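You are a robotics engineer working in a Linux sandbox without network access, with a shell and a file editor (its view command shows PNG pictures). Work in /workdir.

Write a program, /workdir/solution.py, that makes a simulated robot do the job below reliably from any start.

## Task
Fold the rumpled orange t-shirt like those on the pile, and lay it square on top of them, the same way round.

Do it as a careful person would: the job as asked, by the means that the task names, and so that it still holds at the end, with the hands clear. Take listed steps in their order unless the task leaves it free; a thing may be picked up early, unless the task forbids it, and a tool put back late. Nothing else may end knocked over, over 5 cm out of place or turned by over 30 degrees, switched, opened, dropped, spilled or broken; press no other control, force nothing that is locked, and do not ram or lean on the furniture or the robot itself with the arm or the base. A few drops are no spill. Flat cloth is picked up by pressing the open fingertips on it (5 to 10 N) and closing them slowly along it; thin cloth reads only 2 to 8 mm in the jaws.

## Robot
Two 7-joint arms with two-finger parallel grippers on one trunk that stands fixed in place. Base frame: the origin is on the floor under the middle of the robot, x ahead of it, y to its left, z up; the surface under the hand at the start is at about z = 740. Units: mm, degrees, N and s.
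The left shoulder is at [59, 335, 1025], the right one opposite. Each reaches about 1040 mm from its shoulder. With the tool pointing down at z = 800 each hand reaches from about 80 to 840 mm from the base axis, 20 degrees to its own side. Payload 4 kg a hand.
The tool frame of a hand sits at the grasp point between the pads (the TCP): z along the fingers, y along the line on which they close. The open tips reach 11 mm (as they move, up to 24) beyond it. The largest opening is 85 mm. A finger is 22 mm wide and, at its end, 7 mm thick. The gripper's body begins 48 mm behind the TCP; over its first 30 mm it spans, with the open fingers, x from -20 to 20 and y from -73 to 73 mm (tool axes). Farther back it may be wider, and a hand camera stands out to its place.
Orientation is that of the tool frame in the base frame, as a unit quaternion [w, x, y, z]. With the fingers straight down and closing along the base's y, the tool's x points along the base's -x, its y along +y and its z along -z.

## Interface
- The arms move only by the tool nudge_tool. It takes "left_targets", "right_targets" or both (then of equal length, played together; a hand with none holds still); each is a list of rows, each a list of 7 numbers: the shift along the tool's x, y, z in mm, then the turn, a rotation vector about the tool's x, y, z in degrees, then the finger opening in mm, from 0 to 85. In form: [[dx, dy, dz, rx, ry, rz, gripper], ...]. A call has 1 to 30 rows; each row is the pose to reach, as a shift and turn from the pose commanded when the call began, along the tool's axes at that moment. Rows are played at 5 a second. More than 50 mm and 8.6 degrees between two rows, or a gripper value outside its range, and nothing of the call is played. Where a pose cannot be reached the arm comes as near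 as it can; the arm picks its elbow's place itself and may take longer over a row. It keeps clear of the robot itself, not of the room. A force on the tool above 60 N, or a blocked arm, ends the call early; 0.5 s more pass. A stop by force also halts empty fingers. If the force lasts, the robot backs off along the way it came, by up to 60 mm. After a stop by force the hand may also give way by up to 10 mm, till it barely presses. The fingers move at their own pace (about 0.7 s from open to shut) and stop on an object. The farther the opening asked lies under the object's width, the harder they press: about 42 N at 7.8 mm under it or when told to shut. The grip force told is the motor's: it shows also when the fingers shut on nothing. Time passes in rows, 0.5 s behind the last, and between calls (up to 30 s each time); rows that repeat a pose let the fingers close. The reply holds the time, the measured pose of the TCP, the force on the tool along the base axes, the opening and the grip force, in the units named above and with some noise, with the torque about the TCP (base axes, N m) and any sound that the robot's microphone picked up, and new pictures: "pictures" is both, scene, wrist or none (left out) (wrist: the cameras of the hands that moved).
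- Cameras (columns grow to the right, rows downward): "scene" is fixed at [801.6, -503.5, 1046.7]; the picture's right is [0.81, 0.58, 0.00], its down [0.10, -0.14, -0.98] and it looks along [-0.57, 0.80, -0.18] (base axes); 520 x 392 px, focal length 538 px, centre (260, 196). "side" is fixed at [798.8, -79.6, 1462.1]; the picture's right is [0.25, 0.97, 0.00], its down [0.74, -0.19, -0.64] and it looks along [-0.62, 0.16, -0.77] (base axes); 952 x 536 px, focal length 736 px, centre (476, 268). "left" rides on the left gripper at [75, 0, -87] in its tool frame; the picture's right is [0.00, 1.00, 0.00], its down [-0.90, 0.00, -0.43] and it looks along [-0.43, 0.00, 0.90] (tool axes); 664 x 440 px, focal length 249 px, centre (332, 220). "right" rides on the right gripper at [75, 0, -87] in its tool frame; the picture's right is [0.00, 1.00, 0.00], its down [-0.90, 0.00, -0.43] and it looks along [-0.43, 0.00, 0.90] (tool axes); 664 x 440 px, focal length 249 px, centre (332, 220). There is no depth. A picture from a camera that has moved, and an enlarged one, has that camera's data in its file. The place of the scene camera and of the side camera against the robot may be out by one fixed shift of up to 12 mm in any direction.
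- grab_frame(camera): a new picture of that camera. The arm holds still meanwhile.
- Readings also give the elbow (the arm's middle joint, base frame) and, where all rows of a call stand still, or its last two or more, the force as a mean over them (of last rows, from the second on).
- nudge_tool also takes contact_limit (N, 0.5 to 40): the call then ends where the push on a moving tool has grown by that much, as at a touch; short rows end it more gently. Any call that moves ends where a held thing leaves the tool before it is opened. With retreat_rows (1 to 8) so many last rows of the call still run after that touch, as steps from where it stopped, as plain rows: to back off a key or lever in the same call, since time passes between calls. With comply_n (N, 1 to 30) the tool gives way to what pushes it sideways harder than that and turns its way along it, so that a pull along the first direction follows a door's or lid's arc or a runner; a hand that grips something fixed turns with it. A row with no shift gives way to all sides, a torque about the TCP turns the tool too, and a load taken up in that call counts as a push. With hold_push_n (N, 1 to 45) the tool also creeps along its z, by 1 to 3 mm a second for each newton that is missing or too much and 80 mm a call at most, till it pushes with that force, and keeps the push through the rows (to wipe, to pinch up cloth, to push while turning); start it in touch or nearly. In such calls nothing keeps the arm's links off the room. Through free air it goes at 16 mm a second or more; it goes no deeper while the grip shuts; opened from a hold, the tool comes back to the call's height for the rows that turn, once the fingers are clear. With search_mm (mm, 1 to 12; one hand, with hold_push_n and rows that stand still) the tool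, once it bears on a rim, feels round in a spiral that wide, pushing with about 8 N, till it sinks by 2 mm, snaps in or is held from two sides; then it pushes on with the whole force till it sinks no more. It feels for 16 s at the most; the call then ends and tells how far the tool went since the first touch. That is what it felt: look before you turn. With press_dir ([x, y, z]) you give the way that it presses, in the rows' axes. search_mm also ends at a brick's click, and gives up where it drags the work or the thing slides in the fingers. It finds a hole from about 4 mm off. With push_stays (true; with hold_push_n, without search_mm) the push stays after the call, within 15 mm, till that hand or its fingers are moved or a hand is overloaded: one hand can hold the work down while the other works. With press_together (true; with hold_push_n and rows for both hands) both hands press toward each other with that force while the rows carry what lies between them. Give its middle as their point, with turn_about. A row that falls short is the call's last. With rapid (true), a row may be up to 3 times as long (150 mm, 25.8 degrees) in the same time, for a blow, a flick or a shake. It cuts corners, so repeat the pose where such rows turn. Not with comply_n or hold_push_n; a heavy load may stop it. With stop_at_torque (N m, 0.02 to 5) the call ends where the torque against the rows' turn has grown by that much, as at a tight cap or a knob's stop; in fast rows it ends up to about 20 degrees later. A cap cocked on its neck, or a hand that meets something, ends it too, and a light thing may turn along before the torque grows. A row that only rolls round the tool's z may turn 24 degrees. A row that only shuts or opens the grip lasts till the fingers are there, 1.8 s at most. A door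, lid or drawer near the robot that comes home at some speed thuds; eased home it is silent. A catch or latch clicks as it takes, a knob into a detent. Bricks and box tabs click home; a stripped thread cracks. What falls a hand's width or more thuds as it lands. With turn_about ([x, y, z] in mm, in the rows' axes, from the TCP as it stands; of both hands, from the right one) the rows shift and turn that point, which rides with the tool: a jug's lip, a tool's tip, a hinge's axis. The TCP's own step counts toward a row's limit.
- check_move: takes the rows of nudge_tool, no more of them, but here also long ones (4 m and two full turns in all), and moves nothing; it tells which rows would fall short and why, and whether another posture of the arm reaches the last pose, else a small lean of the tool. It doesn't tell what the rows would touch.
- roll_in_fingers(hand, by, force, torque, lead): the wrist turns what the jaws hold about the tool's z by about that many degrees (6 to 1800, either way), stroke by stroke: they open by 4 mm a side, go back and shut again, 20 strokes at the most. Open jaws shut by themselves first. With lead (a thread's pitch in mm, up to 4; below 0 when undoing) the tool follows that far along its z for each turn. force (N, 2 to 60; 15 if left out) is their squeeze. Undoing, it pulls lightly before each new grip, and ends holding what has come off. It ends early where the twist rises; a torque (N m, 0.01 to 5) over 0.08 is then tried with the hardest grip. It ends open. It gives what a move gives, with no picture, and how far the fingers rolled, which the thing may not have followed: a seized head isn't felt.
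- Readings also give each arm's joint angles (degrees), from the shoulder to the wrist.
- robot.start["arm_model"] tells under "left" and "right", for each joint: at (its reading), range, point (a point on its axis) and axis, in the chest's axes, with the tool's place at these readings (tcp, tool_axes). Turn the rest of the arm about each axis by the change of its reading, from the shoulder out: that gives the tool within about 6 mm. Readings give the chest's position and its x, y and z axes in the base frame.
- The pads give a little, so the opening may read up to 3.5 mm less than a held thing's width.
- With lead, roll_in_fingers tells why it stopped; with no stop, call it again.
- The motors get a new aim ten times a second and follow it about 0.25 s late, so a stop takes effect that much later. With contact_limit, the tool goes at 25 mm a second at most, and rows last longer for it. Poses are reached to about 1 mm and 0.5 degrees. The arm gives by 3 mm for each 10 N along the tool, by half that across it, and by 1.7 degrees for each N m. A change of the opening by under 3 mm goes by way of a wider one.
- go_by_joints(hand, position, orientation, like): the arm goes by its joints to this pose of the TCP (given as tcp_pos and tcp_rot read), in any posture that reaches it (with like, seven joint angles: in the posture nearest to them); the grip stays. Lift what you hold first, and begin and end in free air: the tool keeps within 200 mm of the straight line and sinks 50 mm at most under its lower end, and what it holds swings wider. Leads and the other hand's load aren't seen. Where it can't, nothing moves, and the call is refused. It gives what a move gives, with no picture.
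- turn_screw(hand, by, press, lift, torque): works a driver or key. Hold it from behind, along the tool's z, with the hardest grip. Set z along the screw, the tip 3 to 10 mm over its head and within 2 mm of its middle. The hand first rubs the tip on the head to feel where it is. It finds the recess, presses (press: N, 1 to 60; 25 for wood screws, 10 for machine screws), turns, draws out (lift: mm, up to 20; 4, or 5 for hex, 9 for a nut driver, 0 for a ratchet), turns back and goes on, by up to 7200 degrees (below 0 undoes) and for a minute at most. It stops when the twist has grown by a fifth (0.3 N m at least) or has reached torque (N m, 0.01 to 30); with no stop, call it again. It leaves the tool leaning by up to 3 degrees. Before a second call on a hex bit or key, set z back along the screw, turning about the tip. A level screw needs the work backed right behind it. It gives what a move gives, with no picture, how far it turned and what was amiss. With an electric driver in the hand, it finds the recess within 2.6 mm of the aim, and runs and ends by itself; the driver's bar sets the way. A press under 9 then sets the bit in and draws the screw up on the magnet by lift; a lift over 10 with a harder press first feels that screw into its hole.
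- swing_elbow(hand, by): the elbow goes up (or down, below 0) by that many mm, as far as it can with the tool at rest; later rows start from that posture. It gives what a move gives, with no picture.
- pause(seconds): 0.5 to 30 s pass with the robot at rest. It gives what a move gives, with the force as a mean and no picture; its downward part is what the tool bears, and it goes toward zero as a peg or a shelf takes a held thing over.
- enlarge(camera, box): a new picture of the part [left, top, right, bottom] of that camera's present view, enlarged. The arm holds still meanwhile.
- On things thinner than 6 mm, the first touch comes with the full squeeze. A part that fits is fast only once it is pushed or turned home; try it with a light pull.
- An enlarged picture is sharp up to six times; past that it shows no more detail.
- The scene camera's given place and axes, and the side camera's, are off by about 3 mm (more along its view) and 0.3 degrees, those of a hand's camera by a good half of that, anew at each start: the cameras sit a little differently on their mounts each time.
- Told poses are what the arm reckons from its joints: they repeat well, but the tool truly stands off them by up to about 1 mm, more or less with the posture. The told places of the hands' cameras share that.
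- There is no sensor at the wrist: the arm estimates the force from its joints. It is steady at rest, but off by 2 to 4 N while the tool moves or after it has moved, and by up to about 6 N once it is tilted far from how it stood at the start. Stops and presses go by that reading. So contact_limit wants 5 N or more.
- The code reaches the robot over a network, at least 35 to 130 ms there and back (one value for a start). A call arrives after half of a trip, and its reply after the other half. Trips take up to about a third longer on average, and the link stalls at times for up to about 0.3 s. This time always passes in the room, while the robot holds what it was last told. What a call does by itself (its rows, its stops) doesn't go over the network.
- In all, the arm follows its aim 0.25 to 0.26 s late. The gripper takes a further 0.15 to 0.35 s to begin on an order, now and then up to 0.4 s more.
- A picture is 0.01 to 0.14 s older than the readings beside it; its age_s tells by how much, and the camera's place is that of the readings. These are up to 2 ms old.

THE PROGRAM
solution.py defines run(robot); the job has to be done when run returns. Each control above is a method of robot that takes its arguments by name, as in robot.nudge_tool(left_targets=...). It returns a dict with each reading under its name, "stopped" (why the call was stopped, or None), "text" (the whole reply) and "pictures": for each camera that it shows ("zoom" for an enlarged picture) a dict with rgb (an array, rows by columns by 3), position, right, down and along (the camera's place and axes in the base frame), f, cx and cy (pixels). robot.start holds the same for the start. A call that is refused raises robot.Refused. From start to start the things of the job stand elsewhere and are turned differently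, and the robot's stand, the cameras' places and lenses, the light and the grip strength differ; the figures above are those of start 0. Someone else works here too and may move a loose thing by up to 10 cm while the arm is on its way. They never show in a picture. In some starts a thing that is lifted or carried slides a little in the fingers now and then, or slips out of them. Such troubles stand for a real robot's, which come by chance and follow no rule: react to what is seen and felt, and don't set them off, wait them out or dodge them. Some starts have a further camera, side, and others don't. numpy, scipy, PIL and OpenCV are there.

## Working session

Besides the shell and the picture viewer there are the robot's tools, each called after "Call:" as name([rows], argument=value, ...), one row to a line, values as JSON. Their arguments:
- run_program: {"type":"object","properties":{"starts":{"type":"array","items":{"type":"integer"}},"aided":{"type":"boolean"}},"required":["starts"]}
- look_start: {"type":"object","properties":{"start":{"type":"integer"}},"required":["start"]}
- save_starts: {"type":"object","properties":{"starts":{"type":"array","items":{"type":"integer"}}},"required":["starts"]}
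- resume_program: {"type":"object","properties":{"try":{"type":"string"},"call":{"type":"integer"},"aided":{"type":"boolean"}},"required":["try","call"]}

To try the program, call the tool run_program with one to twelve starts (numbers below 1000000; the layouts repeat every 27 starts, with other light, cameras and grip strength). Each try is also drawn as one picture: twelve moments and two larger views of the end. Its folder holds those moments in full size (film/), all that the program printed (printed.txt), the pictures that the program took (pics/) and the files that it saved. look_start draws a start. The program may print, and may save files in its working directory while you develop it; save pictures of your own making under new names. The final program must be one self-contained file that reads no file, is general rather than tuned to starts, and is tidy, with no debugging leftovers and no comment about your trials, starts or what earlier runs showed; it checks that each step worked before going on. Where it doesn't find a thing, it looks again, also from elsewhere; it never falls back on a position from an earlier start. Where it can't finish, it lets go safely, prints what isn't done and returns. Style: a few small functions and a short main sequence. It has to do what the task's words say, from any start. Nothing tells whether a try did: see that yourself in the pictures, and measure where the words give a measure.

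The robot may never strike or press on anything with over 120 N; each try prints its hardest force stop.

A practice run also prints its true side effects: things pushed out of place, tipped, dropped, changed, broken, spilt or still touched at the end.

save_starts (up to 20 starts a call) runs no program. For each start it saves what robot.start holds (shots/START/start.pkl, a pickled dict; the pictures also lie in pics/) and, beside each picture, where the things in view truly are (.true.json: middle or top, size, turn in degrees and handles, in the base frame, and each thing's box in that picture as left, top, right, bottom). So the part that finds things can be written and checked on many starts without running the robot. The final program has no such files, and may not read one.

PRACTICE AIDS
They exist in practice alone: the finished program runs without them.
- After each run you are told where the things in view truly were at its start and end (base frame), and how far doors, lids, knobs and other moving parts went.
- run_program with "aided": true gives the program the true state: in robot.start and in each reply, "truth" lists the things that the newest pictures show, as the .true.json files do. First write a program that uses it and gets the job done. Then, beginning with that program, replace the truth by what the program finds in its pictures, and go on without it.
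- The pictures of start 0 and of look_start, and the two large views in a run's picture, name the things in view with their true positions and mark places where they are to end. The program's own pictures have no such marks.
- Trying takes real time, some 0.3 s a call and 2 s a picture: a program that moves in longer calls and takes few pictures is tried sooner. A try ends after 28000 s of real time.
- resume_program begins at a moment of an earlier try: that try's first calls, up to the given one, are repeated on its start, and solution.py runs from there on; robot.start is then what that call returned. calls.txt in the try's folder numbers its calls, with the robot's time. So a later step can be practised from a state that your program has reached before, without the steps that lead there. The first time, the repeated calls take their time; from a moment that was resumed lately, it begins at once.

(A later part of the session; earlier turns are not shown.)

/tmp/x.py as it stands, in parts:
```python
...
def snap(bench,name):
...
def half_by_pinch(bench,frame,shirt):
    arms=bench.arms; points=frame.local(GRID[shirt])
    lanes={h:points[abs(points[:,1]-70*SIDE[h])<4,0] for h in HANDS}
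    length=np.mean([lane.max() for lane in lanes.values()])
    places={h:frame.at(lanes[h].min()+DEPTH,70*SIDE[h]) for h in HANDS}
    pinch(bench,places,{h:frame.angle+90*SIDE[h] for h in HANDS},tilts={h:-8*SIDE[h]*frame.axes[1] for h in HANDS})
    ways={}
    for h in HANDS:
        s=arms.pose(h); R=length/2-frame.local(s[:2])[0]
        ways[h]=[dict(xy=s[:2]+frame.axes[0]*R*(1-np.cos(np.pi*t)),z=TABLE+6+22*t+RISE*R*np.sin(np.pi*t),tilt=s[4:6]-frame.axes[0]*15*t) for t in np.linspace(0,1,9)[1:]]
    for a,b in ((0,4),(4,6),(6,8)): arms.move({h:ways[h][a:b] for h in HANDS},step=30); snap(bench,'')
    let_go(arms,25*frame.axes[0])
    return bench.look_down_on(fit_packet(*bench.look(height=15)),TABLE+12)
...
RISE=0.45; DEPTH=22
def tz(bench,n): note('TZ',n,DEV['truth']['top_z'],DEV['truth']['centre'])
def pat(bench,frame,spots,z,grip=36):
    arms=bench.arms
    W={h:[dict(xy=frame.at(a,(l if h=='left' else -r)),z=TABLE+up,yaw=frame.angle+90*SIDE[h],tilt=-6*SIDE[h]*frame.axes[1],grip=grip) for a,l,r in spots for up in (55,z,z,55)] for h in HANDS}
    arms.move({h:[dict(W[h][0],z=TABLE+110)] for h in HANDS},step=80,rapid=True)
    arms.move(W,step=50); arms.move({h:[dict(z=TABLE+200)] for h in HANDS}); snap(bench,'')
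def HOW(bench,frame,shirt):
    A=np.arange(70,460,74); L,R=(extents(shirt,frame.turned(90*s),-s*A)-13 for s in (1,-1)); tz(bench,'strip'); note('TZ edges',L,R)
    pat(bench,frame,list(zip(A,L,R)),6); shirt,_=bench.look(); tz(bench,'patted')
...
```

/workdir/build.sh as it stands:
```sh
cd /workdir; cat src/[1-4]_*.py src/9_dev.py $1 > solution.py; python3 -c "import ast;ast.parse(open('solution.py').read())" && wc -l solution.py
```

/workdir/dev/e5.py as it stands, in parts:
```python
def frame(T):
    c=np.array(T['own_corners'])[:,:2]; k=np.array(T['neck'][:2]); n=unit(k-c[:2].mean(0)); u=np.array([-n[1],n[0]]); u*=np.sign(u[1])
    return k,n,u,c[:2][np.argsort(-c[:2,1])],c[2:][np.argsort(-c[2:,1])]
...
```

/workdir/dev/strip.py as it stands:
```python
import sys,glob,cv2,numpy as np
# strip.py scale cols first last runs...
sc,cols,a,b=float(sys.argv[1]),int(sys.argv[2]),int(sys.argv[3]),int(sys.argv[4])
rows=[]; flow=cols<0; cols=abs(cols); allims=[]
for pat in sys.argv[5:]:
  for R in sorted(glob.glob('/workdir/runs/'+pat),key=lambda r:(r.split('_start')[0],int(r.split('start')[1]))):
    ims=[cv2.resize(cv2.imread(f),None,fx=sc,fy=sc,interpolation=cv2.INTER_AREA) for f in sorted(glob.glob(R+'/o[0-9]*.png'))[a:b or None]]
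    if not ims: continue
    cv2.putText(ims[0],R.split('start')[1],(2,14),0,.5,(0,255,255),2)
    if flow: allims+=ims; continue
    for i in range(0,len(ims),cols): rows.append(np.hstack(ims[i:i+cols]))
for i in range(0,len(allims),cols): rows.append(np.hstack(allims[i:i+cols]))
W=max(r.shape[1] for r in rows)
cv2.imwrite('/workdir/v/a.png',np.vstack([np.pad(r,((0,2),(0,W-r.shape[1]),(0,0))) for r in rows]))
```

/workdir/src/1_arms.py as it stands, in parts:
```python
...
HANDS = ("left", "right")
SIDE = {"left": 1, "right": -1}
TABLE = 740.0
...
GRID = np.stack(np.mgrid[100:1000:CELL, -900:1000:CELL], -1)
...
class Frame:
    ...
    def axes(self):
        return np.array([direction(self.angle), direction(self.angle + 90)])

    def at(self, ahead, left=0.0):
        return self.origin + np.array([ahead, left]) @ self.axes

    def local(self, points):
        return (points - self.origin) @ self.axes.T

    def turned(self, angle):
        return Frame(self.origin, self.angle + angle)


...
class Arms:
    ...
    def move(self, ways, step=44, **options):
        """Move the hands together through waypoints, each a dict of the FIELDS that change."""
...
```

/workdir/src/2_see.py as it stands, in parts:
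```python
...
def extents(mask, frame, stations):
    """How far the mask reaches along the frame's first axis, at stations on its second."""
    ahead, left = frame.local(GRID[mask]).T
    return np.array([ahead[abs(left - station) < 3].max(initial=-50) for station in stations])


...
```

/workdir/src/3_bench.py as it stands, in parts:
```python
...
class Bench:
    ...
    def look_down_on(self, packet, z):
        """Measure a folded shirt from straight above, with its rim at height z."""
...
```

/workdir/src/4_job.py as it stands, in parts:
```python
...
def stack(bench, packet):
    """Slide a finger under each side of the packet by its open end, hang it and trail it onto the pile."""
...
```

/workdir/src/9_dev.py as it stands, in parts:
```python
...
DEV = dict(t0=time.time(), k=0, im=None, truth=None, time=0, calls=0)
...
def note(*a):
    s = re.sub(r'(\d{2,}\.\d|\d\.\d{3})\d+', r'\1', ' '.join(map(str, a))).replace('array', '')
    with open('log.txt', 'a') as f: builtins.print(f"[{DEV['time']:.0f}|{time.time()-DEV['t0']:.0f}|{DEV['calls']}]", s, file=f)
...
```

View /workdir/v/a.png

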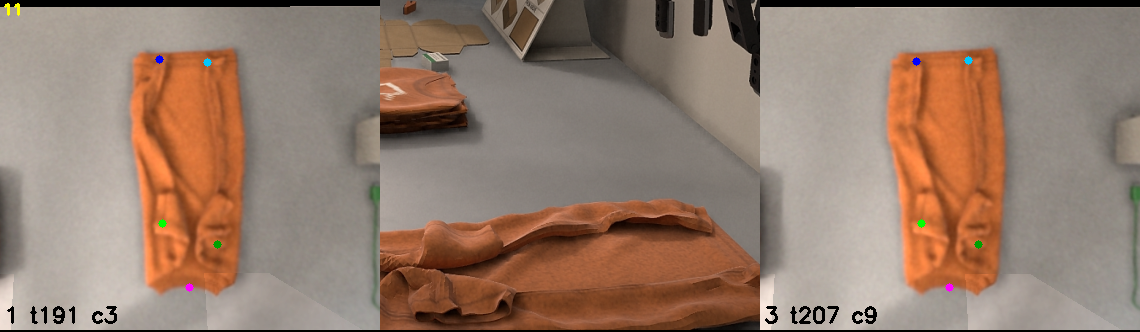

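```bash
cd /workdir; sed -i 's/tilts={h:-8\*SIDE/tilts={h:-TILT*SIDE/' dev/x1.py /tmp/x.py; cat >> /tmp/x.py <<'EOF'
TILT=0; DEPTH=16
def HOW(bench,frame,shirt):
    p=half_by_pinch(bench,frame,shirt); tz(bench,'half'); w=p.width/2-20; e=-p.length/2
    stack(bench,p); tz(bench,'stacked'); snap(bench,''); p=bench.pile; w=p.width/2-22; e=-p.length/2
    global TABLE
    TABLE+=40
    pat(bench,p,[(e+30,w,w),(e+104,w,w),(e+178,w,w)],12)
    TABLE-=40
    bench.look_down_on(p,TABLE+52); tz(bench,'patted')
EOF
sh build.sh /tmp/x.py
```

```text
869 solution.py
```

Call:
resume_program(try="017_start11", call=90, aided=true)

```text
start 11: the program ran to its end; ended at 201 s after 6 calls; force stops 0; side effects: day tee is still touched; picture: runs/023_start11/film.png
truly, at the start (base frame, mm): orange t-shirt middle [362.0, 130.0, 764.0], its own corners (two of the hem, then the upper outer ends) [[295.0, 148.0, 741.0], [320.0, 140.0, 742.0], [374.0, 75.0, 741.0], [338.0, 260.0, 741.0]], the middle of its top edge [424.0, 157.0, 742.0], 21% lying open; green plug middle [471.0, -341.0, 746.0], turned -90.0 degrees; folded orange t-shirt middle [388.0, 510.0, 771.0], turned -85.0 degrees; folded orange t-shirt middle [401.0, 518.0, 750.0], turned -88.0 degrees
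truly, at the end (base frame, mm): orange t-shirt middle [488.0, 31.0, 748.0], its own corners (two of the hem, then the upper outer ends) [[728.0, 89.0, 755.0], [723.0, -9.0, 762.0], [354.0, -27.0, 760.0], [394.0, 89.0, 749.0]], the middle of its top edge [273.0, 27.0, 744.0], 54% lying open; green plug middle [471.0, -341.0, 746.0], turned -90.0 degrees; folded orange t-shirt middle [388.0, 510.0, 771.0], turned -85.0 degrees; folded orange t-shirt middle [401.0, 518.0, 750.0], turned -88.0 degrees
CRASH Setback('the fingers shut on nothing')
```

```bash
cd /workdir; rm -f v/a.png; python3 dev/strip.py 1 5 1 0 '023_*'; grep -h "DOWN\|PRINT\|CRASH\|TZ" runs/023_*/log.txt | cut -c1-150; grep -A2 hold_push runs/023_start11/log.txt | tail -2 | cut -c1-90
```

```text
[201|46|6] CRASH Traceback (most recent call last):
      l: [289  89 744  92   0   0   0] F[1.9, -0.6, 6.2] w0.0 g18.4 q[56, 34, 13, 129, -22
      r: [303 -47 744 -87   0   0   0] F[2.2, -0.4, 6.4] w4.1 g23.0 q[66, 37, 23, 121, -32Traceback (most recent call last):
  File "/workdir/dev/strip.py", line 13, in <module>
    W=max(r.shape[1] for r in rows)
ValueError: max() iterable argument is empty
```

View /workdir/v/a.png

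```text
The path /workdir/v/a.png does not exist. Please provide a valid path.
```

```bash
cd /workdir; cat >> /tmp/x.py <<'EOF'
def wrist(arms):
    ims=[arms.robot.enlarge(camera=h,box=[232,170,432,330])['pictures']['zoom']['rgb'][...,::-1] for h in HANDS]
    DEV['k']+=1; cv2.imwrite(f"o{DEV['k']:02d}.png",np.vstack([cv2.resize(i,(350,280),interpolation=cv2.INTER_AREA) for i in ims]))
def HOW(bench,frame,shirt):
    arms=bench.arms; points=frame.local(GRID[shirt])
    for lane,depth,opening in ((70,16,36),(62,20,36),(70,30,50)):
        e={h:points[abs(points[:,1]-lane*SIDE[h])<4,0].min() for h in HANDS}
        arms.move({h:[dict(xy=frame.at(e[h]+depth,lane*SIDE[h]),z=TABLE+z,yaw=frame.angle+90*SIDE[h],tilt=(0,0),grip=opening) for z in (70,8)] for h in HANDS})
        wrist(arms)
        arms.move({h:[{}]*3+[dict(grip=g) for g in (opening/2,0)] for h in HANDS},hold_push_n=7); wrist(arms)
        arms.move({h:[dict(grip=32)] for h in HANDS}); arms.move({h:[dict(z=TABLE+60)] for h in HANDS})
EOF
sh build.sh /tmp/x.py
```

```text
880 solution.py
```

Call:
resume_program(try="017_start11", call=90, aided=true)

```text
start 11: the program ran to its end; ended at 236 s after 27 calls; force stops 0; side effects: none; picture: runs/024_start11/film.png
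truly, at the start (base frame, mm): orange t-shirt middle [362.0, 130.0, 764.0], its own corners (two of the hem, then the upper outer ends) [[295.0, 148.0, 741.0], [320.0, 140.0, 742.0], [374.0, 75.0, 741.0], [338.0, 260.0, 741.0]], the middle of its top edge [424.0, 157.0, 742.0], 21% lying open; green plug middle [471.0, -341.0, 746.0], turned -90.0 degrees; folded orange t-shirt middle [388.0, 510.0, 771.0], turned -85.0 degrees; folded orange t-shirt middle [401.0, 518.0, 750.0], turned -88.0 degrees
truly, at the end (base frame, mm): orange t-shirt middle [474.0, 30.0, 748.0], its own corners (two of the hem, then the upper outer ends) [[710.0, 85.0, 755.0], [704.0, -12.0, 762.0], [341.0, -26.0, 759.0], [383.0, 88.0, 749.0]], the middle of its top edge [262.0, 29.0, 742.0], 53% lying open; green plug middle [471.0, -341.0, 746.0], turned -90.0 degrees; folded orange t-shirt middle [388.0, 510.0, 771.0], turned -85.0 degrees; folded orange t-shirt middle [401.0, 518.0, 750.0], turned -88.0 degrees
```

```bash
cd /workdir; rm -f v/a.png; python3 dev/strip.py 1 6 1 0 '024_*'; grep -h "DOWN\|PRINT\|CRASH\|TZ" runs/024_*/log.txt | cut -c1-150; grep -A2 hold_push runs/024_start11/log.txt | cut -c1-80
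```

```text
[206|75|5]  . nudge ['hold_push_n']  
      l: [286  90 743  92   0   0   0] F[2.8, -2.1, 7.4] w1.4 g0.7 q[40, 34, -8,
      r: [304 -45 744 -88   0   1   0] F[1.2, 0.7, 7.3] w4.4 g13.3 q[47, 36, -3,
--
[219|140|9]  . nudge ['hold_push_n']  
      l: [296  82 744  93   0   0   0] F[2.0, -0.3, 8.6] w1.4 g3.7 q[41, 34, -8,
      r: [303 -39 744 -87   0   0   0] F[1.5, -0.9, 6.7] w4.8 g22.4 q[49, 36, -2
--
[232|210|13]  . nudge ['hold_push_n']  
      l: [303  90 744  92   0   0   0] F[0.9, -2.6, 6.8] w2.7 g10.7 q[39, 34, -7
      r: [317 -47 744 -88   0   0   0] F[1.3, 1.6, 7.1] w6.5 g18.3 q[48, 36, 0, 
```

View /workdir/v/a.png

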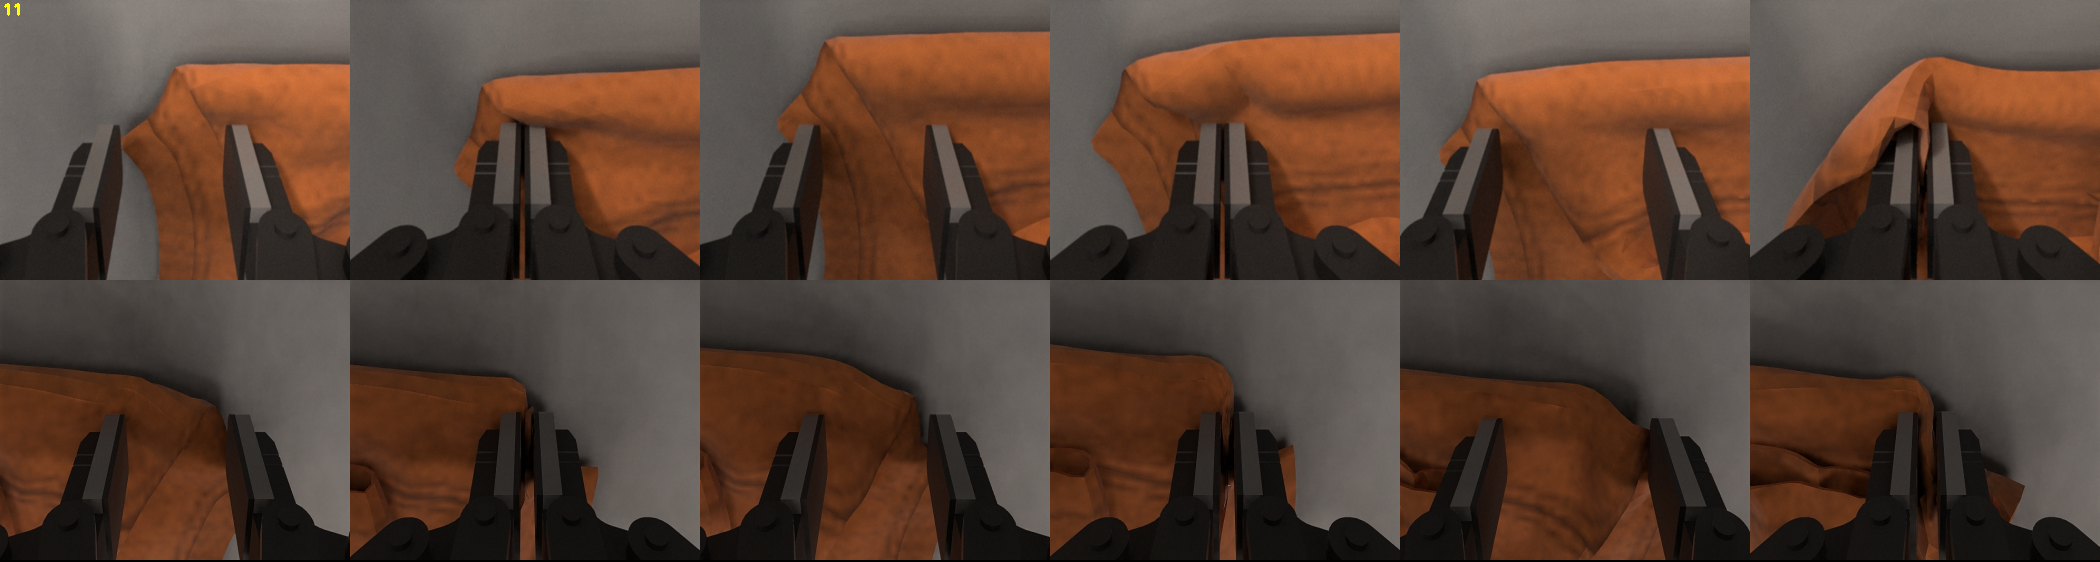

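```bash
cd /workdir; python3 - <<'EOF'
s=open('dev/x1.py').read()
s=s.replace("lanes={h:points[abs(points[:,1]-70*SIDE[h])<4,0] for h in HANDS}","out={h:SIDE[h]*(extents(shirt,frame.turned(90*SIDE[h]),[-55*SIDE[h]])[0]-INSET) for h in HANDS}\n    lanes={h:points[abs(points[:,1]-out[h])<4,0] for h in HANDS}")
s=s.replace("+DEPTH,70*SIDE[h])","+DEPTH,out[h])")
s+='''
def tz(bench,n): note('TZ',n,DEV['truth']['top_z'],DEV['truth']['centre'])
def pat(bench,frame,spots,z,grip=36):
    arms=bench.arms
    W={h:[dict(xy=frame.at(a,(l if h=='left' else -r)),z=z+up,yaw=frame.angle+90*SIDE[h],tilt=-6*SIDE[h]*frame.axes[1],grip=grip) for a,l,r in spots for up in (48,0,0,48)] for h in HANDS}
    arms.move({h:[dict(W[h][0],z=z+110)] for h in HANDS},step=80,rapid=True)
    arms.move(W,step=50); arms.move({h:[dict(z=z+200)] for h in HANDS}); snap(bench,'')
'''
open('dev/x1.py','w').write(s)
EOF
cat dev/_benches.py dev/x1.py > /tmp/x.py; cat >> /tmp/x.py <<'EOF'
TILT=0; DEPTH=17; INSET=13; RISE=0.45
def HOW(bench,frame,shirt):
    p=half_by_pinch(bench,frame,shirt); tz(bench,'half')
    stack(bench,p); tz(bench,'stacked'); snap(bench,''); p=bench.pile; w=p.width/2-22; e=-p.length/2
    pat(bench,p,[(e+30,w,w),(e+104,w,w),(e+178,w,w)],TABLE+53)
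    bench.look_down_on(p,TABLE+52); tz(bench,'patted')
EOF
sh build.sh /tmp/x.py
```

```text
860 solution.py
```

Call:
resume_program(try="017_start11", call=90, aided=true)

```text
start 11: the program ran to its end; ended at 268 s after 43 calls; force stops 0; side effects: none; picture: runs/025_start11/film.png
truly, at the start (base frame, mm): orange t-shirt middle [362.0, 130.0, 764.0], its own corners (two of the hem, then the upper outer ends) [[295.0, 148.0, 741.0], [320.0, 140.0, 742.0], [374.0, 75.0, 741.0], [338.0, 260.0, 741.0]], the middle of its top edge [424.0, 157.0, 742.0], 21% lying open; green plug middle [471.0, -341.0, 746.0], turned -90.0 degrees; folded orange t-shirt middle [388.0, 510.0, 771.0], turned -85.0 degrees; folded orange t-shirt middle [401.0, 518.0, 750.0], turned -88.0 degrees
truly, at the end (base frame, mm): orange t-shirt middle [383.0, 507.0, 794.0], its own corners (two of the hem, then the upper outer ends) [[486.0, 565.0, 795.0], [479.0, 459.0, 791.0], [371.0, 456.0, 786.0], [363.0, 566.0, 787.0]], the middle of its top edge [502.0, 526.0, 787.0], 28% lying open; folded orange t-shirt middle [388.0, 514.0, 771.0], turned -85.0 degrees; folded orange t-shirt middle [400.0, 522.0, 750.0], turned -87.0 degrees
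truly, parts that move: brown mailer right inner wall turns from 90 (shut) to 0 (open) degrees: 0 at the start, 0 to 0 on the way, 0 at the end; brown mailer right wall top turns from 90 (shut) to 0 (open) degrees: 0 at the start, 0 to 0 on the way, 0 at the end; brown mailer right front ear turns from 90 (shut) to 0 (open) degrees: -0 at the start, -0 to -0 on the way, -0 at the end; brown mailer right outer wall turns from 90 (shut) to 0 (open) degrees: -0 at the start, -0 to -0 on the way, -0 at the end; brown mailer right back ear turns from 90 (shut) to 0 (open) degrees: 0 at the start, 0 to 0 on the way, 0 at the end; brown mailer front wall turns from 90 (shut) to 0 (open) degrees: 0 at the start, 0 to 0 on the way, 0 at the end; brown mailer right lid wing turns from 90 (shut) to 0 (open) degrees: 0 at the start, 0 to 0 on the way, 0 at the end; brown mailer back wall turns from 90 (shut) to 0 (open) degrees: -0 at the start, -0 to -0 on the way, -0 at the end
```

```bash
cd /workdir; rm -f v/a.png; R=$(ls runs | tail -1); python3 dev/strip.py 1 5 1 0 $R; grep -h "DOWN\|PRINT\|CRASH\|TZ" runs/$R/log.txt | cut -c1-150; grep -A2 hold_push runs/$R/log.txt | tail -2 | cut -c1-90
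```

```text
[218|126|16] DOWN 6 [Packet(origin=([639. ,  37.7]), angle=1.518, length=222.6, width=222.2, fullness=0.895)] {'centre': [633.0, 35.0, 755.0], 'corner
[218|126|16] TZ half 791.0 [633.0, 35.0, 755.0]
[222|129|18] DOWN 7 [Packet(origin=([389.2, 509.3]), angle=3.283, length=229.7, width=204.9, fullness=0.915)] {'centre': [633.0, 35.0, 755.0], 'corner
[254|286|28] DOWN 8 [Packet(origin=([390.6, 508.4]), angle=4.718, length=228.7, width=218.3, fullness=0.881)] {'centre': [382.0, 507.0, 797.0], 'corne
[254|286|28] TZ stacked 824.0 [382.0, 507.0, 797.0]
[267|316|33] DOWN 11 [Packet(origin=([391.4, 510.6]), angle=5.924, length=233.8, width=220.2, fullness=0.885)] {'centre': [383.0, 507.0, 794.0], 'corn
[267|316|33] TZ patted 814.0 [383.0, 507.0, 794.0]
      l: [298 103 745  93   0   0   0] F[1.3, -1.1, 6.8] w2.4 g9.8 q[54, 34, 15, 129, -24,
      r: [304 -47 744 -87   0   1   0] F[0.9, -0.1, 6.9] w4.4 g23.0 q[65, 37, 23, 122, -32
```

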